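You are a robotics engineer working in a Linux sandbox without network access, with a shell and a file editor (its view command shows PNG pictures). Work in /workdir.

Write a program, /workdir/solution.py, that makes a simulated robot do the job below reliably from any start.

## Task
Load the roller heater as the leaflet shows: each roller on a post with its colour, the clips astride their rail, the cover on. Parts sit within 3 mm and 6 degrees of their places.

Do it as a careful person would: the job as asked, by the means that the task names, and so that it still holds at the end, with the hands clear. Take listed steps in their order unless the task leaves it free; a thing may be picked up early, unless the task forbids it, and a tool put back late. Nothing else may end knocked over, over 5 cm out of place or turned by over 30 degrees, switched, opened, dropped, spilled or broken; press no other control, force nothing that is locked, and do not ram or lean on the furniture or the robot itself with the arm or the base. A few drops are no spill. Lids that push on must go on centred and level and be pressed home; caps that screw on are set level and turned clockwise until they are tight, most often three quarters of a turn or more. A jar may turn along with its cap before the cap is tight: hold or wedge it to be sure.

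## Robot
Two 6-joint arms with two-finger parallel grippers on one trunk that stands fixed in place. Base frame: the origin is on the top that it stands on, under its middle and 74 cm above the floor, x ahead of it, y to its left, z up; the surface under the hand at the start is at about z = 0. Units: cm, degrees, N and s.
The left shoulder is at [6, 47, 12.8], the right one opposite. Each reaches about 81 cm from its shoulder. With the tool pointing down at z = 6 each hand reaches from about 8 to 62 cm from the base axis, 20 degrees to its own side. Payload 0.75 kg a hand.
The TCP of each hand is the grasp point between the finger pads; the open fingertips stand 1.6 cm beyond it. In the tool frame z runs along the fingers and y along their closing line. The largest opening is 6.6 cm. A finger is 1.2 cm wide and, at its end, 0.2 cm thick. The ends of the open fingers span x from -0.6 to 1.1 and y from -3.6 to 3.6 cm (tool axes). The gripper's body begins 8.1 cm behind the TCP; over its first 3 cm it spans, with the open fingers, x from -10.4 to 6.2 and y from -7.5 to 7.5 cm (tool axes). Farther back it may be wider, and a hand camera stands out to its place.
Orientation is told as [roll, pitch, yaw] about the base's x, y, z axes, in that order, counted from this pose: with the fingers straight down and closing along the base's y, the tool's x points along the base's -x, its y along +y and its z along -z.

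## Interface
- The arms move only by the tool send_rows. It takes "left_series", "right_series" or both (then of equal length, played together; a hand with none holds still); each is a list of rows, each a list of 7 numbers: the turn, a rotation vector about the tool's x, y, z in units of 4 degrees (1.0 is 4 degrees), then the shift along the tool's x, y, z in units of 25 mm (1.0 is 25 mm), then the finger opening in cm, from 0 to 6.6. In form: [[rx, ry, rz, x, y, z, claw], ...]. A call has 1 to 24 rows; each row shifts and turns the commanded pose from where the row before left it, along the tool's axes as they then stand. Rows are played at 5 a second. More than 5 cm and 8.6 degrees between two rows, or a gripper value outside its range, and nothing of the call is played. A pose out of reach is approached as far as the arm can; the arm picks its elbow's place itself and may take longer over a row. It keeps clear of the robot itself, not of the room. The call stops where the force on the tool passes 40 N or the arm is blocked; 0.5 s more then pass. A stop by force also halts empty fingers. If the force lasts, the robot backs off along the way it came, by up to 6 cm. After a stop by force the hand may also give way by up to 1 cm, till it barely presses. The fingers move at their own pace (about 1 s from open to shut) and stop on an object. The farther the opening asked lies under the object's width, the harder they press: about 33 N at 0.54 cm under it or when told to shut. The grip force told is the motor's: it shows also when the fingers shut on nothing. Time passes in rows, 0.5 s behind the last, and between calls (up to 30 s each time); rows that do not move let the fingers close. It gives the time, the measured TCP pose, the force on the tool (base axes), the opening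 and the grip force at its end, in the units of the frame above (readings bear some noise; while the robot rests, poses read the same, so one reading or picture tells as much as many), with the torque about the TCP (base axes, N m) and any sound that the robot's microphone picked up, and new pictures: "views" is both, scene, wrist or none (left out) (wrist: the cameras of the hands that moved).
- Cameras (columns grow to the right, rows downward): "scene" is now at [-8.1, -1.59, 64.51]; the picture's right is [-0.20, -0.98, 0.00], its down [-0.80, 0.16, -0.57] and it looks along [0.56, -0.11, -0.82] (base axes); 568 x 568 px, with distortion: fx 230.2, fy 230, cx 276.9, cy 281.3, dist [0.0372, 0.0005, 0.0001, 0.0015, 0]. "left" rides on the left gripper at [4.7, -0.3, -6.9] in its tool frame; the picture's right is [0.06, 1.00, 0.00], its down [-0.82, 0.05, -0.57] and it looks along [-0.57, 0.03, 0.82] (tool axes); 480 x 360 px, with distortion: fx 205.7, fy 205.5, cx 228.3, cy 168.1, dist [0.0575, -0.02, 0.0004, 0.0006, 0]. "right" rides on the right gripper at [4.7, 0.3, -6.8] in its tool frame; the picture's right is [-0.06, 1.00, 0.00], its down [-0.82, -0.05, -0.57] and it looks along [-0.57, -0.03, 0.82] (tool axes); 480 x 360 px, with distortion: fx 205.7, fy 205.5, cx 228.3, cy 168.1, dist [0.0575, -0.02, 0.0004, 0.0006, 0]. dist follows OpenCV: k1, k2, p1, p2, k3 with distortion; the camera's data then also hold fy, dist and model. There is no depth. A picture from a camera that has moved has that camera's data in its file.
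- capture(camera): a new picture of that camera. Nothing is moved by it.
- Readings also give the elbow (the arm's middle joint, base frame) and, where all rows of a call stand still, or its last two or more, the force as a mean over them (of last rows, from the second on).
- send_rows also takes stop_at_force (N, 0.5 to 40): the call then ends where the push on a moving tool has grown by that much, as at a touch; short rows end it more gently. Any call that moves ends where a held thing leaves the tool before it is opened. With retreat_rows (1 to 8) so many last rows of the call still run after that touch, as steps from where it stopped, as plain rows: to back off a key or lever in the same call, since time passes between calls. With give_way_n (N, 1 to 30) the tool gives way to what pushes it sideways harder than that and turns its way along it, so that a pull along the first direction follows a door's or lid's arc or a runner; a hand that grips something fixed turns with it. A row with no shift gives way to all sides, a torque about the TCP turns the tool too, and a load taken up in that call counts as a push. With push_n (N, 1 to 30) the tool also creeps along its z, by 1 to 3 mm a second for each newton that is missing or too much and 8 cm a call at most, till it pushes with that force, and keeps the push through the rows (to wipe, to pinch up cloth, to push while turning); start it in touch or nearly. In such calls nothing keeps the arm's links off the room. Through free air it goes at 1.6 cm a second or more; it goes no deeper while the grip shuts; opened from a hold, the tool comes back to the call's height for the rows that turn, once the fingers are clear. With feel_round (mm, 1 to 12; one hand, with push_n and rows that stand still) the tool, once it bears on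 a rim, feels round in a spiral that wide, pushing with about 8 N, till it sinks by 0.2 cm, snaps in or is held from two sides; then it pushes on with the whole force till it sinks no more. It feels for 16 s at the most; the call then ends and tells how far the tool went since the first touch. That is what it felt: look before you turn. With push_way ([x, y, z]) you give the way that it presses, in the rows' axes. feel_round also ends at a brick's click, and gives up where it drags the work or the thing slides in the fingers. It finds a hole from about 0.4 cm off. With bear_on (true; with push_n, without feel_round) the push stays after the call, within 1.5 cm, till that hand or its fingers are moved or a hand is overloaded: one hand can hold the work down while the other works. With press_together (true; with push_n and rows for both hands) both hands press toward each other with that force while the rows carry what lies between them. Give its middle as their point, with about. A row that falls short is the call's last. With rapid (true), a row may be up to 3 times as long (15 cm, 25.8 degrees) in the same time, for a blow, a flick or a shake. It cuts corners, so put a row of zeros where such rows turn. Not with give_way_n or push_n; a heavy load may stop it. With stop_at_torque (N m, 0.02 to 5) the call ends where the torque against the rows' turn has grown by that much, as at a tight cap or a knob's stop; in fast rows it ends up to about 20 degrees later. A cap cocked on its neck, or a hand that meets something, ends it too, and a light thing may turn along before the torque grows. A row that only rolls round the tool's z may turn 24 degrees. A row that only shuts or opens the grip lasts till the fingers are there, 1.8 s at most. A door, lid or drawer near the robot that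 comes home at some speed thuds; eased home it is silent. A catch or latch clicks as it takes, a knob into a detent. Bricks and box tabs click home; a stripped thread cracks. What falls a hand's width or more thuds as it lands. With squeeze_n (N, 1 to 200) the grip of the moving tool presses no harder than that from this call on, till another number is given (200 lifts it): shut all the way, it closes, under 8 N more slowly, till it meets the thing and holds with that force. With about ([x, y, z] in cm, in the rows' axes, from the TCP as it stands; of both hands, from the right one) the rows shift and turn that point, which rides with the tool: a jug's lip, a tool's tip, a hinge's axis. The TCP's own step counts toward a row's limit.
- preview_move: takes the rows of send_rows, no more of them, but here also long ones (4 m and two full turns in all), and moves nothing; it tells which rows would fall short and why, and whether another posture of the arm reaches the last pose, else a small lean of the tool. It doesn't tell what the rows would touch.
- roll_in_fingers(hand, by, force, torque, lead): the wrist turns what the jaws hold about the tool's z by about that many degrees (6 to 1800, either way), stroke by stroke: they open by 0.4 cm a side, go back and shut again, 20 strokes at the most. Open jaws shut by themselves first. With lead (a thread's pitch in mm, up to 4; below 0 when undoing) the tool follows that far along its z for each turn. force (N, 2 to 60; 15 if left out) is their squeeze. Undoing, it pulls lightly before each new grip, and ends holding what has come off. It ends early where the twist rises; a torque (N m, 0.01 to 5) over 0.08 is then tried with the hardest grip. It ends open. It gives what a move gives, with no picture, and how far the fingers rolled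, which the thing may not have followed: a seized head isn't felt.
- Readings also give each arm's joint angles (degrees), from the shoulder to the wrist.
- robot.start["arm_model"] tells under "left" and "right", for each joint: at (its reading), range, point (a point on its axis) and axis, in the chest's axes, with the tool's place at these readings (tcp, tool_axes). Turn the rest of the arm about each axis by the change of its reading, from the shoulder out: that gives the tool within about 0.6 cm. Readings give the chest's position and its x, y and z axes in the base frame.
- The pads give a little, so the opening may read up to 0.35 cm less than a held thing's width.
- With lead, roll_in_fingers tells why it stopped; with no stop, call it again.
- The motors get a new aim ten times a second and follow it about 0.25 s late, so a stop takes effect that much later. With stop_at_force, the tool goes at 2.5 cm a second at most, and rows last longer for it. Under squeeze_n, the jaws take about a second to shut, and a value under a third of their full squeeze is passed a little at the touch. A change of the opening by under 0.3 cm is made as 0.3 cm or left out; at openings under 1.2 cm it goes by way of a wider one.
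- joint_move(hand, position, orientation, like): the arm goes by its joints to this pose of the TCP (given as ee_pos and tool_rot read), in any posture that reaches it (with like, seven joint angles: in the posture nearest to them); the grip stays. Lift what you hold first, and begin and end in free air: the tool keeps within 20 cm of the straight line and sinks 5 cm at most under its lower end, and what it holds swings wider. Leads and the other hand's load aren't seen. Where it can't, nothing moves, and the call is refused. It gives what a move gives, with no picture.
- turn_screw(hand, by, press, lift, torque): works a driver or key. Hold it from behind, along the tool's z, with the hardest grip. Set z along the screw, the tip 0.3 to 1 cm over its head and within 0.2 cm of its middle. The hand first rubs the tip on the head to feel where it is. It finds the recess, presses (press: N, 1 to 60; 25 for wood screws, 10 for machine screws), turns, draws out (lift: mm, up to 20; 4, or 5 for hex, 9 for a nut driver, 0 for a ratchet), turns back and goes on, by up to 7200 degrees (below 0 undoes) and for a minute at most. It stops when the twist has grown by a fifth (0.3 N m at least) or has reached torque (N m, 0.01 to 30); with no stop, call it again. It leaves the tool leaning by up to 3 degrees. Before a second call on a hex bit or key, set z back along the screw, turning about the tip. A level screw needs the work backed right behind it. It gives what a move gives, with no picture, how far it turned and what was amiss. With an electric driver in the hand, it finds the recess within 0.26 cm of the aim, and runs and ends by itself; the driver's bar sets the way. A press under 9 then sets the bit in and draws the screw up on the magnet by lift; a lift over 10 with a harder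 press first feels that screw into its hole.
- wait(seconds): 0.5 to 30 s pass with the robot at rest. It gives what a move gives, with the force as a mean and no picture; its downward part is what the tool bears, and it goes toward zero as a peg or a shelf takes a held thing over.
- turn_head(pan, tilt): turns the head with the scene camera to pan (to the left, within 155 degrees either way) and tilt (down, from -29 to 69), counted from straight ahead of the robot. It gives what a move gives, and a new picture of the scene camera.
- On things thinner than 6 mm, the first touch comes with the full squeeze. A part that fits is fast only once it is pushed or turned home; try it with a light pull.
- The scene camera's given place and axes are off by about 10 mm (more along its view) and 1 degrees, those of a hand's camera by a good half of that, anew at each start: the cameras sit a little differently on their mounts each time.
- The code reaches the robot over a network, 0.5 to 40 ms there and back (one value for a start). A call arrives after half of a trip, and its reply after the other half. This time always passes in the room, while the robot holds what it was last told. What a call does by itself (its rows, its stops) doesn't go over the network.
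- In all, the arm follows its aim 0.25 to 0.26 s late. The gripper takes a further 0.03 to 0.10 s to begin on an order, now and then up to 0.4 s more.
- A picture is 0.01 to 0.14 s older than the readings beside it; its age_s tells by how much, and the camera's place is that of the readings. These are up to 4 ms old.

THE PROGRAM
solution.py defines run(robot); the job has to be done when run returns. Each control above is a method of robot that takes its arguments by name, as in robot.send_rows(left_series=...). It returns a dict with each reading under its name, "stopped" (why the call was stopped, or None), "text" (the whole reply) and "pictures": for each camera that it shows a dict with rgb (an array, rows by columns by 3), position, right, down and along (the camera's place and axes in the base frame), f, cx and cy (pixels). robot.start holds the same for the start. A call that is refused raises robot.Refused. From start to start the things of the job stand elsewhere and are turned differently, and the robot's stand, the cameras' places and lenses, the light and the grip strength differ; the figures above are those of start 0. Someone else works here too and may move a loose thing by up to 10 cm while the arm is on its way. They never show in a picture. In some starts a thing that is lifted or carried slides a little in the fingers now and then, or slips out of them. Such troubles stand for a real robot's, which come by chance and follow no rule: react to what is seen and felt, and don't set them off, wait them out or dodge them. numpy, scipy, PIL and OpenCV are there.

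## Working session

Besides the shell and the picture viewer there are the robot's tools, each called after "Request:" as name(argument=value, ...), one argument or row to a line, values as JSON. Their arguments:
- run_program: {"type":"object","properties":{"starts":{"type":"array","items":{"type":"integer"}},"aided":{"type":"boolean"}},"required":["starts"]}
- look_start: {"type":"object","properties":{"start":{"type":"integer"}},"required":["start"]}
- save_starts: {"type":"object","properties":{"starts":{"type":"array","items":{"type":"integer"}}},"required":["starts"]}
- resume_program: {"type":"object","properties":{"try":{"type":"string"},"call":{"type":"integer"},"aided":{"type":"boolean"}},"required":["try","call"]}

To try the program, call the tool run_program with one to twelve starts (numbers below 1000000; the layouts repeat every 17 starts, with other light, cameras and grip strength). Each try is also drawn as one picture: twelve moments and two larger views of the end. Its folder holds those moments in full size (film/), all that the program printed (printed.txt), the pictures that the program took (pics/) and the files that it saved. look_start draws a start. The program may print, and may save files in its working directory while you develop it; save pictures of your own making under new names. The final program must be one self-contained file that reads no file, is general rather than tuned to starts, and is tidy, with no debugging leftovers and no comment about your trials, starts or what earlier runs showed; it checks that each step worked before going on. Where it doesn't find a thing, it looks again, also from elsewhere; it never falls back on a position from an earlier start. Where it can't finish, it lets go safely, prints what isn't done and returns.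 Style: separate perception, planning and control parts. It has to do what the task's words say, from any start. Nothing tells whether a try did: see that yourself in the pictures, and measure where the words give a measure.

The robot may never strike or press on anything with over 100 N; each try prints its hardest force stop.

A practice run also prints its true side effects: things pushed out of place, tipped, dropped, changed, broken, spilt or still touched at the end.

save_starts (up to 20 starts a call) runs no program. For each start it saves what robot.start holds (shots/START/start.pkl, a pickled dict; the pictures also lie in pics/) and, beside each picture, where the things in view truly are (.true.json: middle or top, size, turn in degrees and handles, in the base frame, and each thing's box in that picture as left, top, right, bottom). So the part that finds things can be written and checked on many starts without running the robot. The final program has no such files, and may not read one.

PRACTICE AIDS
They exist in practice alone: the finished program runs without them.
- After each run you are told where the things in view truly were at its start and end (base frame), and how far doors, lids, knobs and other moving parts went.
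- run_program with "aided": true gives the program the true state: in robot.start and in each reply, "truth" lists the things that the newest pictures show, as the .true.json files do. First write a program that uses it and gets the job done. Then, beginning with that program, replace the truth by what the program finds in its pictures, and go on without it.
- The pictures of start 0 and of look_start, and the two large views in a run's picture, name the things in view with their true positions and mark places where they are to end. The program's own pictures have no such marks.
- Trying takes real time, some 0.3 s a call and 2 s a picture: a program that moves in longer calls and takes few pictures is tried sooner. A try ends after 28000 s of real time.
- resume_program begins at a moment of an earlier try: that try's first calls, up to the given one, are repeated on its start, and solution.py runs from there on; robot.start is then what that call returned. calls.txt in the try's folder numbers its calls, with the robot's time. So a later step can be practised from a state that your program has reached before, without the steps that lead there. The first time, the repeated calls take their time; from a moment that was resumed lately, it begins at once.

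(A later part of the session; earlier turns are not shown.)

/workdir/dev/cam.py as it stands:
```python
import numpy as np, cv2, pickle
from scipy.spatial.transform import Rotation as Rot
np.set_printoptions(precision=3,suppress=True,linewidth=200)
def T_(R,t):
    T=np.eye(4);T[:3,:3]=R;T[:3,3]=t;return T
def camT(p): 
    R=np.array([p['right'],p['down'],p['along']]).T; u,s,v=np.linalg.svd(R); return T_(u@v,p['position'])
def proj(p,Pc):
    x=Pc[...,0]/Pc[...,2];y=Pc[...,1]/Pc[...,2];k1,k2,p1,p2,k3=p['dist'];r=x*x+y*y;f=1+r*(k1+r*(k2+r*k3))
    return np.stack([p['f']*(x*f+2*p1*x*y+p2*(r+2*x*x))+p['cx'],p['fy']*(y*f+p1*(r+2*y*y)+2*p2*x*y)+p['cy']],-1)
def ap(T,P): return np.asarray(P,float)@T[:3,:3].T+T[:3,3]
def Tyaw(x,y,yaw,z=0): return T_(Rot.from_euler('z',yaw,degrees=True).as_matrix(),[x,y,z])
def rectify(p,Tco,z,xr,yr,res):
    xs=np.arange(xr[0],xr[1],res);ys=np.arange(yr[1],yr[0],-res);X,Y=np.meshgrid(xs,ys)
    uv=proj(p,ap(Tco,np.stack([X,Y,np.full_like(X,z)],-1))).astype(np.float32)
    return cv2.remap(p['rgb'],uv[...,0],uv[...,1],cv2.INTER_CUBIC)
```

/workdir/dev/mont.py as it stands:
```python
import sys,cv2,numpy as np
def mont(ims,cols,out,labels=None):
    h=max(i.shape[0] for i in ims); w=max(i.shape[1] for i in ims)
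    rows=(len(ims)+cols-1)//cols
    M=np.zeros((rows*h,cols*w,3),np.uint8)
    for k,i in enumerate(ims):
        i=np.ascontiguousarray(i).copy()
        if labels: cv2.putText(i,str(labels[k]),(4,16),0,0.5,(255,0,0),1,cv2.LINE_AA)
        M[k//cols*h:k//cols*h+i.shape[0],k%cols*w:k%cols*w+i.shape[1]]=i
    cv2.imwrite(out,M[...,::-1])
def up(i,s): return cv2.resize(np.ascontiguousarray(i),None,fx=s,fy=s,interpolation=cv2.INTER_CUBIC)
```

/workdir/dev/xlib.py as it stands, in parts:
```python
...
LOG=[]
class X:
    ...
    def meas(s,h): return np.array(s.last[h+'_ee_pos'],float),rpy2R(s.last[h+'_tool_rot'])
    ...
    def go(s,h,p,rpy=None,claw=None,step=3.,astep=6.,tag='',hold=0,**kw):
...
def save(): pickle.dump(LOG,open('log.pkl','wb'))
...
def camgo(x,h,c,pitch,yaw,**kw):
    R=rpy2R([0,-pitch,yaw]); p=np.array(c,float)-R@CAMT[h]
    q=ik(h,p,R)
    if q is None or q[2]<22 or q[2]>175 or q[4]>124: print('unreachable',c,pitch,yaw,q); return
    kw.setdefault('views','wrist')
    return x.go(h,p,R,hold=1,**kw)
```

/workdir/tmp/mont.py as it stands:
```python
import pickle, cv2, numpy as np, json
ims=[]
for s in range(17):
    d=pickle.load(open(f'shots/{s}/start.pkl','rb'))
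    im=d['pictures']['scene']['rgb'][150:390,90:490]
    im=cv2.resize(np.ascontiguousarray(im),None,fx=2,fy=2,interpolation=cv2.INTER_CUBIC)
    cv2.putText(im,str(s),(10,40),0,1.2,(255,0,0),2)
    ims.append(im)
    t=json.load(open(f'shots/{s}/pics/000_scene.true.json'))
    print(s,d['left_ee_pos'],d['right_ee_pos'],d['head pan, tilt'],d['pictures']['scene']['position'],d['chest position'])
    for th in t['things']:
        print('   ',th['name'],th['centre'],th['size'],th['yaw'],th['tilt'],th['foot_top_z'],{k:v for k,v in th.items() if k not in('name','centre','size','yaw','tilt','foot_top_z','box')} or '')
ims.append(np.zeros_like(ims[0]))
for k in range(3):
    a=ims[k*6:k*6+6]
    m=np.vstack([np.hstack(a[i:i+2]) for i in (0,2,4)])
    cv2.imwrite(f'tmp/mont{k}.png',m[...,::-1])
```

View /workdir/tmp/a.png

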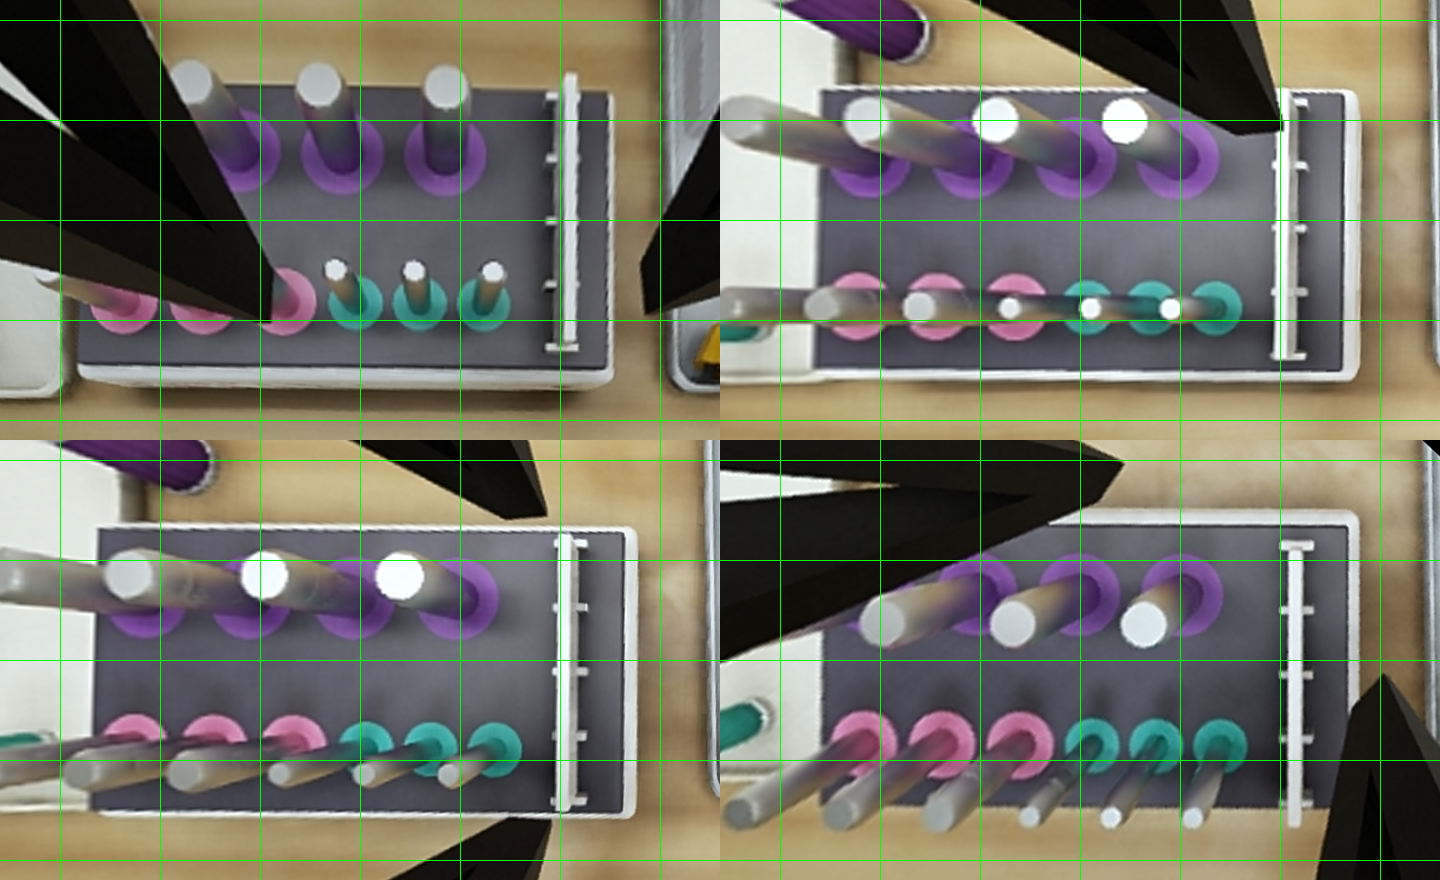

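```bash
cd /workdir; cat >> dev/xlib.py <<'E'
def settle(x,h,p,rpy=None,n=2,**kw):
    p=np.array(p,float); v=kw.pop('views',None)
    x.go(h,p,rpy,**kw)
    for i in range(n):
        e=p-x.meas(h)[0]
        if np.linalg.norm(e)<.15: break
        x.go(h,x.cmd[h][0]+e,hold=1,tag='fix')
    if v: snap(x,h,kw.get('tag',''))
def snap(x,h,tag=''):
    r=x.r.capture(camera=h); LOG.append((tag,None,{**x.last,**r})); return r
def near(x,name,p):
    for t,c,r in LOG[::-1]:
        T=[a for a in r.get('truth',[]) if name in a['name']]
        if T:
            a=min(T,key=lambda a:np.linalg.norm(np.array(a['centre'][:2])-p))
            if np.linalg.norm(np.array(a['centre'][:2])-p)<11: return a
E
cat dev/xlib.py > solution.py; cat >> solution.py <<'E'
def run(robot):
    x=X(robot); h='left'
    x.go('right',[25,-25,28],[0,0,0],tag='park')
    camgo(x,'right',[25,-14,27],55,90,tag='look',views=None)
    for name,p in(('large',[24.4,24.4]),('medium',[23.7,17.9]),('small',[22.7,9.3])):
        x.go(h,[*p,20],[0,0,0],claw=6.6,tag='R',views='wrist')
        settle(x,h,[*p,11],tag='R',views=1)
        a=near(x,name,p); p=a['centre'][:2]; top=a['foot_top_z'][1]
        settle(x,h,[*p,top+3],claw=a['size'][0]+2,tag='R',views=1)
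        settle(x,h,[*p,top-.3],tag='R',views=1)
        x.go(h,x.cmd[h][0],claw=0,squeeze_n=15,hold=3,tag='G',views='wrist')
        x.go(h,[*p,25],tag='G',views='wrist')
        x.go(h,[25,10,27],[0,-90,-90],tag='S')
        x.go(h,[25,5,27],[0,-90,-90],tag='S',hold=1)
        snap(x,'right','B')
        x.go(h,[25,3,30],[0,-60,-90],tag='S',hold=1)
        snap(x,'right','B')
        x.go(h,[25,10,27],[0,-90,-90],tag='S')
        x.go(h,[*p,25],[0,0,0],tag='S')
        settle(x,h,[*p,top-.3],tag='D')
        x.go(h,x.cmd[h][0],claw=a['size'][0]+2,hold=3)
        x.go(h,[*p,20])
    x.go('right',[25,-30,22],[0,0,0],tag='park')
    camgo(x,'left',[25,12,27],55,-90,tag='look',views=None)
    h='right'; p=[21.8,-40.5]
    x.go(h,[*p,16],tag='C',views='wrist')
    settle(x,h,[*p,8],claw=4.5,tag='C',views=1)
    settle(x,h,[*p,4.6],tag='C',views=1)
    x.go(h,x.cmd[h][0],claw=0,squeeze_n=15,hold=3,tag='G',views='wrist')
    x.go(h,[*p,25],tag='G',views='wrist')
    x.go(h,[25,-15,27],[0,0,90],tag='S')
    x.go(h,[25,-2,27],[0,-90,90],tag='S',hold=1); snap(x,'left','B')
    x.go(h,[25,-4,27],[0,-45,90],tag='S',hold=1); snap(x,'left','B')
    x.go(h,[25,-6,29],[0,0,90],tag='S',hold=1); snap(x,'left','B')
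    x.go(h,[25,-6,29],[0,0,0],tag='S',hold=1); snap(x,'left','B')
    save()
E
```

```text
(no output)
```

Request:
run_program(
  starts=[1],
  aided=true,
)

```text
start 1: the program ran to its end; ended at 139 s after 96 calls; force stops 0; side effects: roller clip is still touched; picture: runs/005_start1/film.png
truly, at the start (base frame, cm): roller heater middle [21.5, -6.7, 4.8], turned 179.0 degrees; large roller middle [36.7, 34.7, 3.7], turned 126.0 degrees; large roller middle [34.8, 16.0, 3.7], turned -90.0 degrees; large roller middle [24.4, 24.4, 3.7], turned -171.0 degrees; large roller middle [21.3, 31.5, 3.7], turned -90.0 degrees; medium roller middle [41.2, 20.2, 3.7], turned -139.0 degrees; medium roller middle [30.8, 32.0, 3.7], turned -90.0 degrees; medium roller middle [23.7, 17.9, 3.7], turned 125.0 degrees; small roller middle [39.6, 14.7, 3.7], turned -39.0 degrees; small roller middle [37.8, 26.1, 3.7], turned 30.0 degrees; small roller middle [22.7, 9.3, 3.1], turned 76.0 degrees; roller clip middle [20.2, -31.0, 2.5], turned -142.0 degrees; roller clip middle [25.6, -35.8, 2.5], turned -45.0 degrees; roller clip middle [21.8, -40.5, 2.5], turned -90.0 degrees; roller clip middle [21.8, -46.5, 2.5], turned -90.0 degrees; clear roller cover middle [38.4, -37.5, 5.7], turned -90.0 degrees
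truly, at the end (base frame, cm): roller heater middle [21.5, -6.7, 4.8], turned 179.0 degrees; large roller middle [36.7, 34.7, 3.7], turned 126.0 degrees; large roller middle [34.8, 16.0, 3.7], turned -90.0 degrees; large roller middle [24.2, 24.3, 3.7], turned -167.0 degrees; large roller middle [21.3, 31.5, 3.7], turned -90.0 degrees; medium roller middle [41.2, 20.2, 3.7], turned -139.0 degrees; medium roller middle [30.8, 32.0, 3.7], turned -90.0 degrees; medium roller middle [23.6, 17.8, 3.7], turned 125.0 degrees; small roller middle [39.6, 14.7, 3.7], turned -39.0 degrees; small roller middle [37.8, 26.1, 3.7], turned 30.0 degrees; small roller middle [22.8, 9.1, 3.1], turned 75.0 degrees; roller clip middle [20.2, -30.8, 2.5], turned -142.0 degrees; roller clip middle [25.6, -35.7, 2.5], turned -46.0 degrees; roller clip middle [24.9, -6.2, 27.2], turned -90.0 degrees; roller clip middle [21.8, -46.4, 2.5], turned -90.0 degrees; clear roller cover middle [38.4, -37.4, 5.7], turned -90.0 degrees
-0.24  0.02  0.31] [ 0.9 -0.7  0.4] F [-4.5, -5.0, -4.6] w 6.61 0.1 q [42.1, -20.7, 0.0, 112.1, 0.2, 87.6, 41.6]
look left t 112.9 cmd [25.3   3.69 26.92] [  0. -55. -90.] err [ 0.04 -0.05  0.34] [-0.2 -0.6  0. ] F [-0.5, -1.0, 1.2] w 4.34 0.1 q [54.5, -4.7, 0.0, 103.4, 45.6, 41.5, -60.0]
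C right t 114.4 cmd [ 21.8 -40.5  16. ] [0. 0. 0.] err [0.11 0.09 0.08] [0.3 0.1 0.1] F [7.5, 3.8, 4.7] w 6.61 0.0 q [22.1, -35.2, 0.0, 134.2, 0.3, 81.0, 22.0]
C right t 116.0 cmd [ 21.8 -40.5   8. ] [0. 0. 0.] err [0.14 0.1  0.36] [ 0.9 -1.   0.1] F [-1.0, -0.8, 6.6] w 4.5 0.1 q [21.8, -30.4, 0.0, 146.9, 0.6, 62.3, 21.4]
fix right t 117.0 cmd [ 21.66 -40.6    7.64] [0. 0. 0.] err [0.16 0.15 0.32] [ 0.9 -1.   0. ] F [-0.9, -0.4, 7.2] w 4.5 0.1 q [21.8, -30.3, 0.0, 147.6, 0.6, 61.5, 21.4]
C right t 117.9 cmd [ 21.8 -40.5   4.6] [0. 0. 0.] err [0.17 0.1  0.34] [ 0.9 -1.   0. ] F [-0.2, -1.6, 5.6] w 4.5 0.0 q [21.9, -25.4, 0.0, 151.2, 0.6, 53.0, 21.4]
fix right t 118.8 cmd [ 21.63 -40.6    4.26] [0. 0. 0.] err [0.27 0.11 0.28] [ 0.9 -1.   0. ] F [-1.5, 0.4, 6.7] w 4.5 0.1 q [21.8, -25.0, 0.0, 151.9, 0.6, 51.8, 21.3]
G right t 121.7 cmd [ 21.63 -40.6    4.26] [0. 0. 0.] err [ 0.23 -0.27  0.14] [ 0.2 -0.7  0.6] F [0.8, -3.2, 10.2] w 1.67 13.3 q [21.2, -24.7, 0.0, 152.0, -0.1, 52.0, 20.6]
G right t 123.6 cmd [ 21.8 -40.5  25. ] [0. 0. 0.] err [-0.14 -0.26 -0.39] [0.5 0.  0. ] F [-1.1, 1.3, -6.9] w 1.58 15.0 q [21.2, -36.2, 0.0, 118.5, 0.5, 97.6, 21.2]
S right t 127.2 cmd [ 25. -15.  27.] [ 0.  0. 90.] err [-0.11 -0.38  0.32] [ 0.4 -0.4 -0.3] F [-6.3, -9.6, -8.8] w 1.58 15.1 q [59.2, 2.1, 0.0, 78.9, -0.2, 98.6, -30.5]
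solution.py:116: UserWarning: Gimbal lock detected. Setting third angle to zero since it is not possible to uniquely determine all angles.
  x.go(h,[25,-2,27],[0,-90,90],tag='S',hold=1); snap(x,'left','B')
S right t 130.9 cmd [25. -2. 27.] [ 90. -90.   0.] err [-0.06 -0.24  0.69] [ 0.5 -1.  -0.3] F [0.8, 0.1, 5.5] w 1.58 14.3 q [52.7, -1.1, 0.0, 121.9, 124.6, 47.0, -136.0]
S right t 133.2 cmd [25. -4. 27.] [  0. -45.  90.] err [-0.13 -0.39  0.33] [ 0.6 -0.4 -0.2] F [-6.0, -9.1, -6.0] w 1.58 15.4 q [56.6, -3.7, 0.0, 97.2, 30.3, 50.0, -45.5]
S right t 135.5 cmd [25. -6. 29.] [ 0.  0. 90.] err [-0.1  -0.3   0.37] [ 0.5 -0.4  0.1] F [-6.3, -16.6, -11.8] w 1.58 15.2 q [65.2, 21.9, 0.0, 46.8, -0.2, 110.7, -25.1]
S right t 139.3 cmd [25. -6. 29.] [0. 0. 0.] err [-0.11 -0.12  0.11] [ 0.2 -0.4  0. ] F [4.3, 6.2, 8.4] w 1.58 14.7 q [65.3, 22.4, 0.0, 46.5, -0.2, 110.8, 65.2]
```

```bash
cd /workdir; grep '^G' runs/005_start1/printed.txt | cut -c1-200; python3 -c "
import pickle,sys; sys.path.insert(0,'dev')
from mont import *
L=pickle.load(open('runs/005_start1/log.pkl','rb'))
def get(tag): return [(i,list(r['pictures'].values())[0]['rgb'][::-1,::-1]) for i,(t,c,r) in enumerate(L) if t in tag and r.get('pictures')]
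P=get('B'); mont([up(p[90:270,160:340],2) for t,p in P],5,'tmp/a.png',[t for t,p in P])
P=get('G'); mont([p for t,p in P],4,'tmp/b.png',[t for t,p in P])
"
```

```text
G left t 16.9 cmd [24.17 24.64  5.85] [0. 0. 0.] err [ 0.14 -0.11  0.23] [-0.3 -0.3 -0.2] F [1.6, -2.2, 3.5] w 3.53 13.1 q [50.8, -3.4, 0.0, 128.0, 0.0, 55.0, 50.6]
G left t 18.8 cmd [24.4 24.4 25. ] [0. 0. 0.] err [ 0.15 -0.06 -0.89] [ 0.8  0.6 -0.1] F [1.2, -2.2, -6.8] w 3.53 12.9 q [50.7, -11.8, 0.0, 100.5, 0.0, 92.4, 50.6]
G left t 49.5 cmd [23.5  18.2   5.56] [0. 0. 0.] err [ 0.18 -0.17  0.65] [-0.6 -0.6  0.3] F [0.6, 1.4, 5.3] w 2.77 16.1 q [58.7, 4.5, 0.0, 117.8, -0.1, 56.9, 59.0]
G left t 51.5 cmd [23.7 17.9 25. ] [0. 0. 0.] err [ 0.09  0.   -0.88] [1.2 0.4 0.2] F [1.3, -0.8, -5.7] w 2.77 16.4 q [58.8, -2.7, 0.0, 90.7, -0.3, 93.2, 58.9]
G left t 82.7 cmd [22.5   9.56  5.04] [0. 0. 0.] err [ 0.16 -0.24  0.7 ] [-0.6 -0.5  0.2] F [-2.4, 4.2, 3.0] w 2.14 16.0 q [66.3, 16.9, 0.0, 101.0, -0.2, 61.3, 66.5]
G left t 84.6 cmd [22.7  9.3 25. ] [0. 0. 0.] err [ 0.11 -0.08 -0.92] [1.4 0.3 0.3] F [-0.5, 1.1, -5.5] w 2.14 15.9 q [66.1, 11.9, 0.0, 72.1, -0.2, 97.4, 66.4]
G right t 121.7 cmd [ 21.63 -40.6    4.26] [0. 0. 0.] err [ 0.23 -0.27  0.14] [ 0.2 -0.7  0.6] F [0.8, -3.2, 10.2] w 1.67 13.3 q [21.2, -24.7, 0.0, 152.0, -0.1, 52.0, 20.6]
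G right t 123.6 cmd [ 21.8 -40.5  25. ] [0. 0. 0.] err [-0.14 -0.26 -0.39] [0.5 0.  0. ] F [-1.1, 1.3, -6.9] w 1.58 15.0 q [21.2, -36.2, 0.0, 118.5, 0.5, 97.6, 21.2]
```

View /workdir/tmp/a.png

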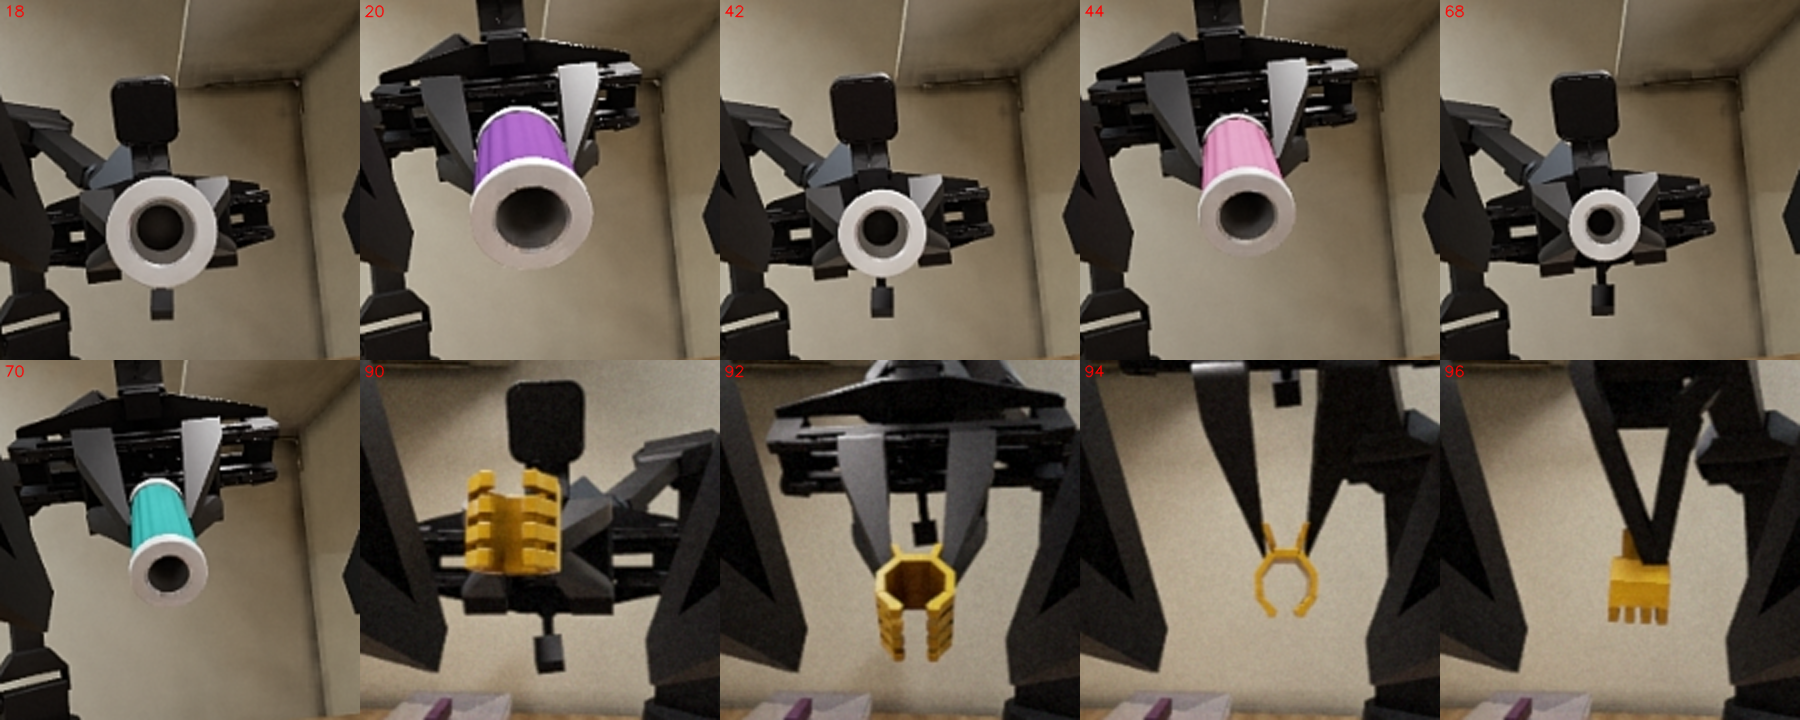

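View /workdir/tmp/b.png

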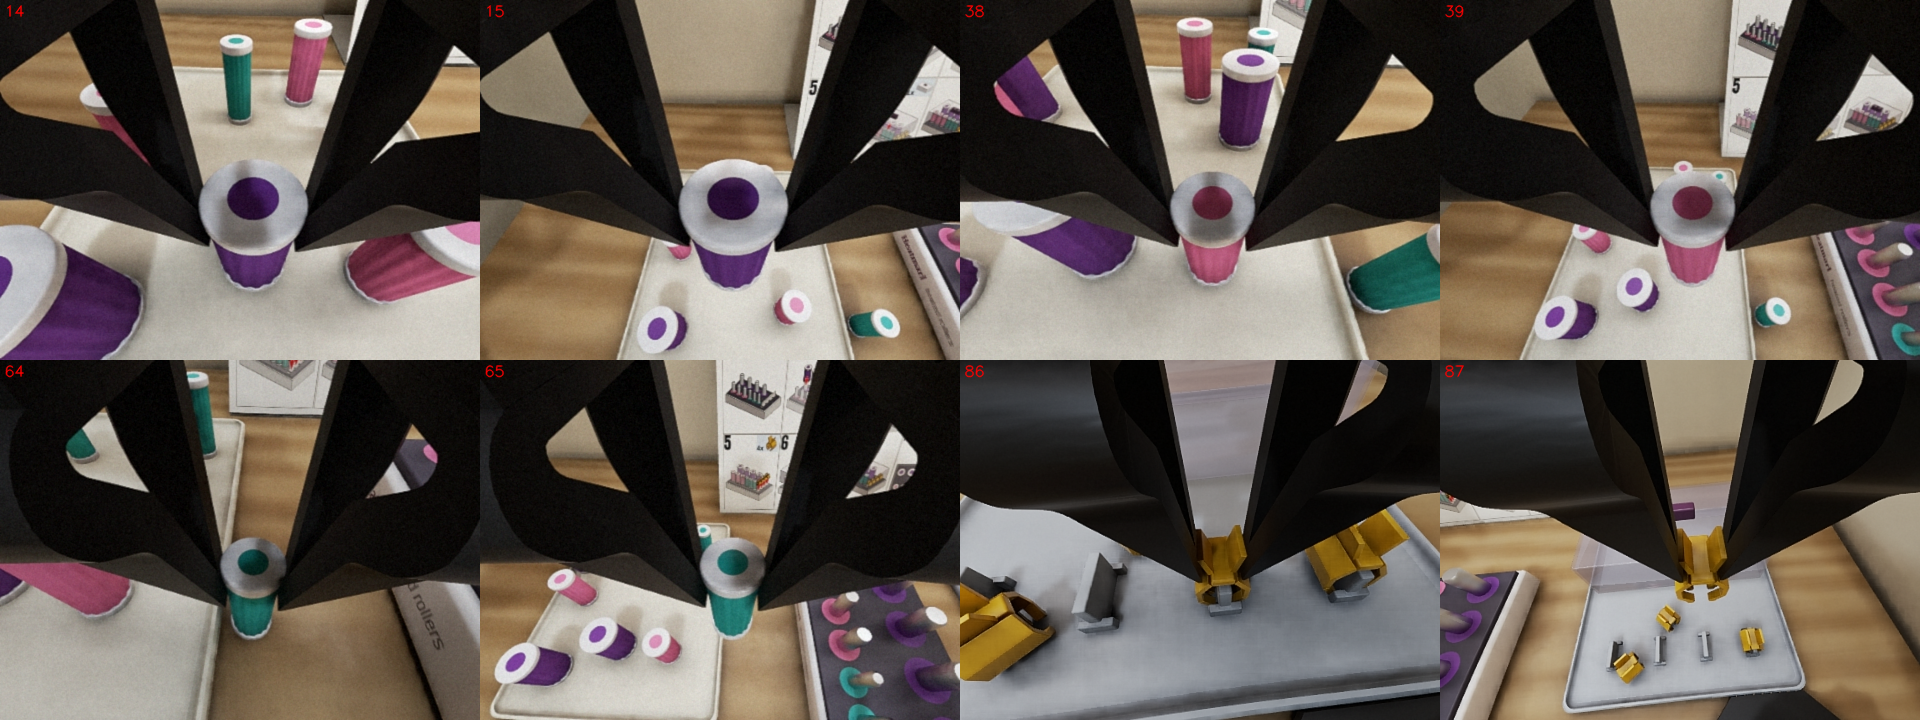

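```bash
cd /workdir; python3 -c "
import pickle,sys; sys.path.insert(0,'dev')
from mont import *
L=pickle.load(open('runs/004_start15/log.pkl','rb'))
M=pickle.load(open('runs/005_start1/log.pkl','rb'))
g=lambda L,i:list(L[i][2]['pictures'].values())[0]['rgb'][::-1,::-1]
mont([up(g(L,12)[120:240,150:300],4),up(g(L,13)[110:230,170:320],4),up(g(L,10)[200:320,130:280],4),up(g(L,18)[90:210,160:310],4),up(g(M,94)[160:240,205:305],6),up(g(M,96)[165:245,205:305],6)],3,'tmp/a.png')
"
```

```text
(no output)
```

View /workdir/tmp/a.png

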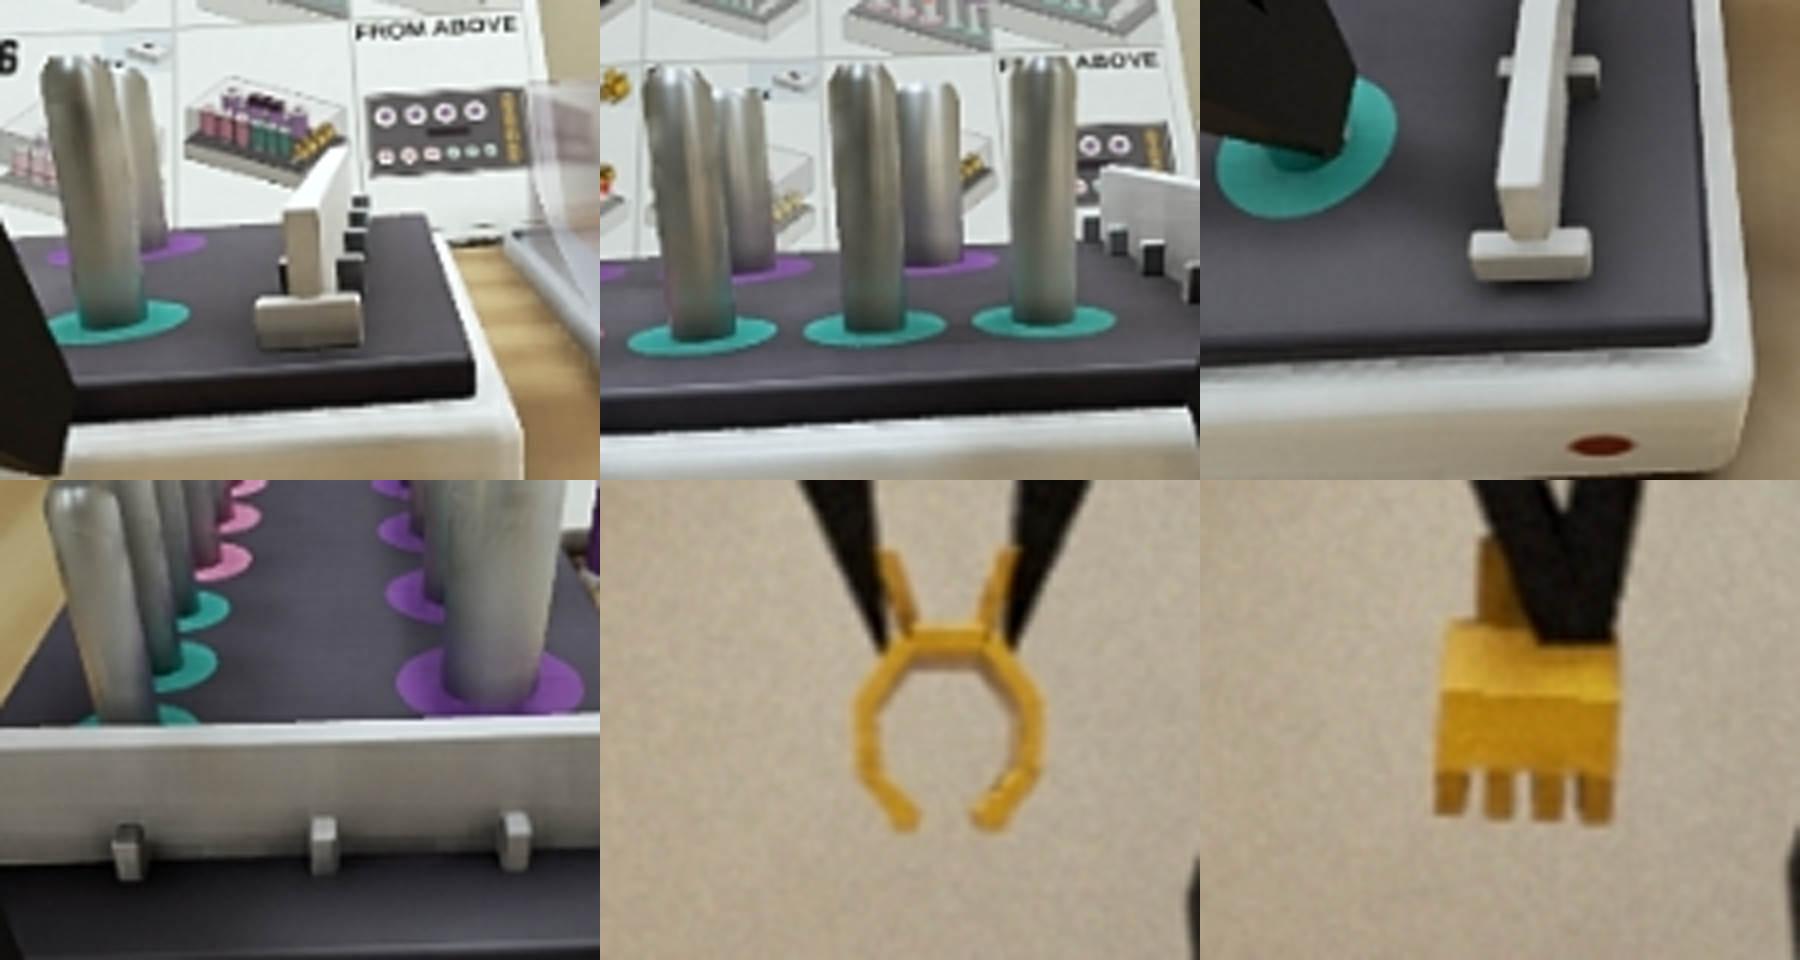

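```bash
cd /workdir; cat > dev/fit0.py <<'E'
"""First version of the edge fitter, with free geometry (development only)."""
import numpy as np, cv2, pickle
from scipy.spatial.transform import Rotation as Rot
from cam import *
UP=np.array([0,0,1.])
def unit(v): return v/np.maximum(np.linalg.norm(v,axis=-1,keepdims=True),1e-9)
CH={'dark':-np.ones(3)/3,'light':np.ones(3)/3,'purple':np.array([.35,-1,.65]),'pink':np.array([1,-1,0.]),'green':np.array([-1,.6,.4]),'yellow':np.array([.6,.4,-1]),'blue':np.array([-.7,0,1.])}
class View:
    def __init__(s,p):
        h,w=p['rgb'].shape[:2]; s.K=np.array([[p['f'],0,p['cx']],[0,p['fy'],p['cy']],[0,0,1.]])
        mx,my=cv2.initUndistortRectifyMap(s.K,np.array(p['dist']),None,s.K,(w,h),cv2.CV_32FC1)
        s.rgb=cv2.remap(p['rgb'].astype(np.float32),mx,my,cv2.INTER_CUBIC,borderMode=cv2.BORDER_REPLICATE)
        s.blind=(mx<1)|(my<1)|(mx>w-2)|(my>h-2); s.f=p['f']
    def proj(s,P): return P[...,:2]/P[...,2:]*[s.K[0,0],s.K[1,1]]+s.K[:2,2]
    def sample(s,uv,img=None):
        uv=uv.astype(np.float32); return cv2.remap(s.rgb if img is None else img,uv[...,0],uv[...,1],cv2.INTER_LINEAR,borderMode=cv2.BORDER_CONSTANT,borderValue=1)
class Model:
    def __init__(s): s.boxes=[];s.cyls=[];s.E=[]
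    def edge(s,P,T,A,B,rho,mat,ch,out=None):
        n=len(P); b=lambda v:np.broadcast_to(np.asarray(v,float),(n,3))
        s.E.append((P,b(T),b(A),b(B),np.full(n,rho),[mat]*n,[ch]*n,[out]*n))
    def circle(s,x,y,z,r,rho,mat,ch,n,B,out=None):
        a=np.arange(n)*2*np.pi/n; o=np.stack([np.cos(a),np.sin(a),0*a],1)
        s.edge(np.array([x,y,z])+o*r,np.cross(UP,o),o,B,rho,mat,ch,out)
    def line(s,a,b,A,B,rho,mat,ch,n,out=None):
        a=np.array(a,float);b=np.array(b,float);t=(np.arange(n)+.5)[:,None]/n
        s.edge(a+t*(b-a),unit(b-a),A,B,rho,mat,ch,out)
    def box(s,c,half,z0,z1,rho,mat,ch,n,foot=True,vert=0):
        s.boxes.append(([c[0]-half[0],c[1]-half[1],z0],[c[0]+half[0],c[1]+half[1],z1],mat))
        if not ch: return
        c=np.array([*c,0.])
        for k in range(4):
            o=np.array([(1,0,0),(0,1,0),(-1,0,0),(0,-1,0)][k],float); t=np.cross(UP,o); a,b=half[k%2],half[1-k%2]
            if n[k%2]:
                s.line(c+o*(a-rho)-t*(b-rho)+UP*(z1-rho),c+o*(a-rho)+t*(b-rho)+UP*(z1-rho),o,UP,rho,mat,ch,n[k%2])
                if foot: s.line(c+o*a-t*(b-rho)+UP*z0,c+o*a+t*(b-rho)+UP*z0,o,-UP,0,mat,ch,n[k%2])
            if vert: s.line(c+o*(a-rho)+t*(b-rho)+UP*z0,c+o*(a-rho)+t*(b-rho)+UP*(z1-rho),o,t,rho,mat,ch,vert)
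    def done(s):
        s.P,s.T,s.A,s.B,s.rho=[np.concatenate([e[i] for e in s.E]) for i in range(5)]
        s.mat,s.ch,s.out=[np.array(sum([e[i] for e in s.E],[])) for i in(5,6,7)]
        s.W=np.array([CH[c] for c in s.ch]); return s
    def sil(s,C):
        n=unit(np.cross(s.T,s.P-C)); n*=np.sign((n*(s.A+s.B)).sum(1))[:,None]
        ok=((n*s.A).sum(1)>-.02)&((n*s.B).sum(1)>-.02)
        return s.P+n*s.rho[:,None],n,ok
    def cast(s,C,P):
        d=unit(P-C); best=np.full(len(P),1e9); mat=np.full(len(P),'none',dtype='<U12')
        with np.errstate(all='ignore'):
            for lo,hi,m in s.boxes:
                a=(lo-C)/d;b=(hi-C)/d;t0=np.minimum(a,b).max(1);t1=np.maximum(a,b).min(1)
                k=(t0<t1)&(t0>0)&(t0<best);best[k]=t0[k];mat[k]=m
            for x,y,r,z0,z1,m in s.cyls:
                o=C[:2]-[x,y];a=(d[:,:2]**2).sum(1);b=d[:,:2]@o;q=np.sqrt(b*b-a*(o@o-r*r))
                za=(z0-C[2])/d[:,2];zb=(z1-C[2])/d[:,2]
                t0=np.maximum((-b-q)/a,np.minimum(za,zb));t1=np.minimum((-b+q)/a,np.maximum(za,zb))
                k=(t0<t1)&(t0>0)&(t0<best);best[k]=t0[k];mat[k]=m
        return mat
def measure(v,m,Tco,R,thr=4.):
    C=np.linalg.inv(Tco)[:3,3]; P,n,ok=m.sil(C); Pc=ap(Tco,P); ok&=Pc[:,2]>2
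    dl=(2.5*np.abs(Pc[:,2])/v.f)[:,None]
    a=m.cast(C,P-n*dl);b=m.cast(C,P+n*dl); ok&=(a==m.mat)&(b!=m.mat)
    for i in np.nonzero(ok)[0]:
        if m.out[i] and b[i] not in m.out[i].split(): ok[i]=False
        if not m.out[i] and b[i]=='metal': ok[i]=False
    uv=v.proj(Pc); t=unit(v.proj(ap(Tco,P+.01*m.T))-uv); nn=np.stack([t[:,1],-t[:,0]],1)
    nn*=np.sign(((v.proj(ap(Tco,P+.01*n))-uv)*nn).sum(1))[:,None]
    ok&=(np.abs(uv)<2000).all(1)
    i=np.nonzero(ok)[0]; s=np.arange(-R-2,R+2.01,.5)
    L=uv[i,None]+s[None,:,None]*nn[i,None]
    prof=sum(v.sample(L+k*t[i,None]) for k in(-1,0,1))/3
    bl=v.sample(L,v.blind.astype(np.float32))>0.01
    g=(prof*m.W[i,None]).sum(2); g=cv2.GaussianBlur(g,(0,0),1.4,sigmaY=.01); g=g[:,:-2]-g[:,2:]; s=s[1:-1]
    g[bl[:,1:-1]]=0
    k=np.argmax((g*np.exp(-.5*(s/R)**2))[:,2:-2],1)+2; r=np.arange(len(i))
    k+=(g[r,k+1]>g[r,k]).astype(int)-(g[r,k-1]>g[r,k]).astype(int)
    a,b,c=g[r,k-1],g[r,k],g[r,k+1]; good=(b>thr)&(b>=a)&(b>=c)&~bl[:,len(s)//2-3:len(s)//2+5].any(1)&(a!=0)&(c!=0)
    off=s[k]+.25*(a-c)/np.minimum(a-2*b+c,-1e-6)
    return i[good],(uv[i]+off[:,None]*nn[i])[good],nn[i][good],(~bl[:,len(s)//2]).sum()
def twist(x): return T_(Rot.from_rotvec(x[:3]).as_matrix(),x[3:])
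def resid(v,m,Tco,i,q,nn):
    P=m.sil(np.linalg.inv(Tco)[:3,3])[0][i]; return ((v.proj(ap(Tco,P))-q)*nn).sum(1)
def jac(v,m,Tco,i,q,nn):
    r=resid(v,m,Tco,i,q,nn); return r,np.stack([(resid(v,m,twist(np.eye(6)[k]*1e-5)@Tco,i,q,nn)-r)/1e-5 for k in range(6)],1)
def fit(v,m,Tco,Rs=(16,12,8,5,3,3)):
    for R in Rs:
        i,q,nn,n=measure(v,m,Tco,R)
        for it in range(4):
            r,J=jac(v,m,Tco,i,q,nn); w=1/(1+(r/(R/4))**2)
            x=-np.linalg.solve(J.T@(J*w[:,None])+np.diag([3e3]*3+[10]*3),J.T@(w*r)); Tco=twist(x)@Tco
    return Tco,r,n
def draw(v,m,Tco,s=2,R=3):
    im=cv2.resize(np.clip(v.rgb,0,255).astype(np.uint8),None,fx=s,fy=s,interpolation=cv2.INTER_CUBIC)
    i,q,nn,n=measure(v,m,Tco,R); r=resid(v,m,Tco,i,q,nn)
    for p,e,k in zip(q,r,nn):
        p=(p+k*e+.5)*s-.5; cv2.circle(im,tuple((p*16).astype(int)),20,(0,255,0) if abs(e)<.7 else (255,0,0),-1,cv2.LINE_AA,4)
    return im[::-1,::-1]
def darkmask(v,thr=45):
    m=(cv2.GaussianBlur(v.rgb.max(2),(0,0),1)<thr).astype(np.uint8); m=cv2.morphologyEx(m,cv2.MORPH_OPEN,np.ones((9,9)))
    n,l,st,_=cv2.connectedComponentsWithStats(m); m=np.isin(l,[k for k in range(1,n) if st[k,4]>8000])
    return cv2.dilate(m.astype(np.uint8),np.ones((13,13)))>0
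E
cat > tmp/ba.py <<'E'
import sys; sys.path.insert(0,'dev')
from fit0 import *; from mont import *
G=dict(bz=4.,brho=.3,dx=13.,dy=7.,dz=4.6,drho=.15,p0=-10.3,pp=5.2,py=3.3,pr=2.05,m0=-11.,mp=3.9,my=-4.1,mr=1.65,s0=.5,sp=3.2,sy=-4.1,sr=1.3,
 Pr=1.,Mr=.7,Sr=.5,prho=.2,rx=10.7,rt=.25,rl=6.4,rz=6.4,vp=3.2,vx=.8,vy=.15,vz=5.1,ry=0.,pz=9.6)
def heater(g):
    m=Model(); g=type('g',(),g)
    m.box((0,0),(13.5,7.5),0,g.bz,g.brho,'white','blue',(25,45),foot=False,vert=6)
    m.box((0,0),(g.dx,g.dy),g.bz,g.dz,g.drho,'deck','dark',(25,45))
    for c,x0,p,y,r,pr,n in(('purple',g.p0,g.pp,g.py,g.pr,g.Pr,4),('pink',g.m0,g.mp,g.my,g.mr,g.Mr,3),('green',g.s0,g.sp,g.sy,g.sr,g.Sr,3)):
        for k in range(n):
            x=x0+k*p; m.cyls+=[(x,y,r,g.dz,g.dz+.02,c),(x,y,pr,g.dz,g.pz,'metal')]
            m.circle(x,y,g.dz+.02,r,0,c,c,28,0*UP,'deck')
            m.circle(x,y,g.pz-g.prho,pr-g.prho,g.prho,'metal','light',20,UP,'deck')
            for sgn in(0,1):
                m.line((x,y,g.dz+2.5),(x,y,g.pz-.4),0*UP,0*UP,pr,'metal','light',6,'deck'); m.E[-1]=(*m.E[-1],sgn)
    m.box((g.rx,g.ry),(g.rt,g.rl),g.dz,g.rz,.05,'rail','light',(24,2),vert=3)
    for k in range(-2,3): m.box((g.rx,g.ry+k*g.vp),(g.vx,g.vy),g.dz,g.vz,.05,'rail','light',(1,8),vert=1)
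    m.side=np.concatenate([np.full(len(e[0]),(2*e[8]-1) if len(e)>8 else 0) for e in m.E])
    m.done()
    def sil(C,s=m):
        n=unit(np.cross(s.T,s.P-C)); n*=np.where(s.side,s.side,np.sign((n*(s.A+s.B)).sum(1)))[:,None]
        return s.P+n*s.rho[:,None],n,((n*s.A).sum(1)>-.02)&((n*s.B).sum(1)>-.02)
    m.sil=sil
    return m
if __name__=='__main__':
    L=pickle.load(open('runs/004_start15/log.pkl','rb')); H=Tyaw(29.2,-.3,-91)
    V=[];Ts=[];ids=[2,3,4,5,6,7,8,9,10,11,12,13,15,17,18,19]; m=heater(G)
    for i in ids:
        p=L[i][2]['pictures']['right']; v=View(p); v.blind|=darkmask(v); T,r,n=fit(v,m,np.linalg.inv(camT(p))@H,(20,16,16,12,8,5,3)); V.append(v);Ts.append(T); print(i,len(r),n,np.median(abs(r)))
    names=list(G)
    for it,R in enumerate((6,5,4,3,3,3,3,3)):
        m=heater(G); ms=[heater({**G,k:G[k]+1e-4}) for k in names]; A=np.eye(len(names))*30;b=np.zeros(len(names)); keep=[];rs=[]
        for v,T in zip(V,Ts):
            i,q,nn,n=measure(v,m,T,R); r,J=jac(v,m,T,i,q,nn); Jg=np.stack([(resid(v,mm,T,i,q,nn)-r)/1e-4 for mm in ms],1); w=1/(1+(r/(R/5))**2)
            Hi=np.linalg.inv(J.T@(J*w[:,None])+np.eye(6)); X=J.T@(Jg*w[:,None]); gp=J.T@(w*r)
            A+=Jg.T@(Jg*w[:,None])-X.T@Hi@X; b+=Jg.T@(w*r)-X.T@Hi@gp; keep.append((Hi,X,gp)); rs.append(np.median(abs(r)))
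        k=names.index('pz'); A[k,k]+=1e9
        d=-np.linalg.solve(A,b)
        for k,e in zip(names,d): G[k]+=e
        Ts=[twist(-Hi@(gp+X@d))@T for (Hi,X,gp),T in zip(keep,Ts)]
    print(np.array(rs)); print({k:round(float(x),3) for k,x in G.items()})
    pickle.dump((G,ids,Ts),open('tmp/ba.pkl','wb')); m=heater(G)
    mont([draw(V[k],m,Ts[k])[160:660,240:760] for k in(1,3,6,8,10,14)],3,'tmp/a.png')
    for i,T in zip(ids,Ts):
        rep=camT(L[i][2]['pictures']['right']); tr=H@np.linalg.inv(T)
        print(i,'dp',tr[:3,3]-rep[:3,3],'dr world',np.degrees(Rot.from_matrix(tr[:3,:3]@rep[:3,:3].T).as_rotvec()).round(2),L[i][2]['right_joint angles'])
E
time python3 tmp/ba.py
```

```text
2 455 473 0.9273489918169103
3 413 433 1.1270422463102672
4 492 495 0.9120101868117987
5 481 495 0.9645070727251442
6 440 457 1.0001517993878652
7 413 431 1.116645706657682
8 356 375 1.038846980900768
9 278 279 1.0439849971187578
10 286 295 0.8109503751035266
11 220 237 0.48320552339371736
12 141 156 1.0308027709140142
13 151 173 0.570263888666937
15 238 251 0.9145176795979448
17 301 324 0.801283221633934
18 186 195 1.024693364325103
19 220 237 0.5897473355960743
[0.139 0.121 0.095 0.145 0.147 0.107 0.132 0.14  0.109 0.109 0.153 0.184 0.092 0.113 0.139 0.17 ]
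{'bz': 4.087, 'brho': 0.512, 'dx': 12.9, 'dy': 6.905, 'dz': 4.791, 'drho': 0.265, 'p0': -10.202, 'pp': 5.006, 'py': 3.511, 'pr': 2.0, 'm0': -10.622, 'mp': 3.808, 'my': -3.804, 'mr': 1.614, 's0': 0.504, 'sp': 3.102, 'sy': -3.812, 'sr': 1.301, 'Pr': 1.007, 'Mr': 0.741, 'Sr': 0.45, 'prho': 0.631, 'rx': 10.405, 'rt': 0.267, 'rl': 6.102, 'rz': 6.952, 'vp': 3.029, 'vx': 0.785, 'vy': 0.142, 'vz': 5.583, 'ry': 0.013, 'pz': 9.6}
2 dp [ 0.213 -0.146 -0.519] dr world [-1.18 -0.71  0.34] [65.7, 21.7, 0.0, 63.2, 8.8, 100.2, 66.9]
3 dp [ 0.268 -0.14  -0.428] dr world [-1.18 -0.53  0.29] [65.9, 32.2, 0.0, 51.4, 8.8, 99.7, 67.2]
4 dp [ 0.215  0.287 -0.405] dr world [-0.1  -1.06  0.3 ] [63.4, 14.3, 0.0, 77.6, -4.7, 98.1, -26.7]
5 dp [ 0.465  0.318 -0.427] dr world [-0.11 -0.37  0.36] [59.9, 20.1, 0.0, 74.6, -5.1, 94.1, -29.9]
6 dp [ 0.027  0.406 -0.441] dr world [ 0.25 -0.3   0.3 ] [56.0, 23.8, 0.0, 65.1, -9.9, 92.2, -84.3]
7 dp [ 0.304  0.182 -0.471] dr world [-0.62 -1.02  0.34] [57.1, 24.8, 0.0, 65.9, -0.5, 100.4, -3.2]
8 dp [ 0.378  0.087 -0.406] dr world [-0.99 -0.92  0.27] [64.9, 16.7, 0.0, 84.2, 0.0, 80.6, 35.0]
9 dp [ 0.161 -0.118 -0.562] dr world [-1.08 -0.79  0.66] [57.1, 15.5, 0.0, 91.4, 8.3, 79.5, 54.7]
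10 dp [ 0.324 -0.047 -0.406] dr world [-1.03 -0.72  0.34] [68.7, 7.5, 0.0, 105.4, -10.2, 64.8, 73.0]
11 dp [ 0.446  0.097 -0.232] dr world [-0.6  -0.96 -0.15] [84.2, 6.9, 0.0, 115.4, -35.6, 59.7, 103.5]
12 dp [ 0.456  0.238 -0.136] dr world [-0.44 -1.07 -0.35] [91.1, 11.1, 0.0, 119.2, -48.2, 59.9, 120.5]
13 dp [ 0.403 -0.098  0.047] dr world [-0.22 -0.81  0.62] [91.1, 23.7, 0.0, 99.8, -45.4, 65.7, 114.5]
15 dp [ 0.39   0.099 -0.459] dr world [-0.81 -0.98  0.34] [57.2, -0.4, 0.0, 99.0, -0.2, 80.9, 12.4]
17 dp [ 0.253  0.432 -0.412] dr world [-0.19 -0.9   0.45] [55.4, 11.9, 0.0, 95.4, 0.0, 71.8, -34.4]
18 dp [ 0.296  0.534 -0.506] dr world [-0.02 -0.54  0.67] [48.4, 6.1, 0.0, 113.1, 12.9, 51.1, -48.8]
19 dp [ 0.326  0.55  -0.5  ] dr world [-0.13 -0.88  0.51] [56.3, -0.9, 0.0, 126.2, 8.2, 36.2, -19.3]
real	0m6.974s
user	0m6.732s
sys	0m0.298s
```

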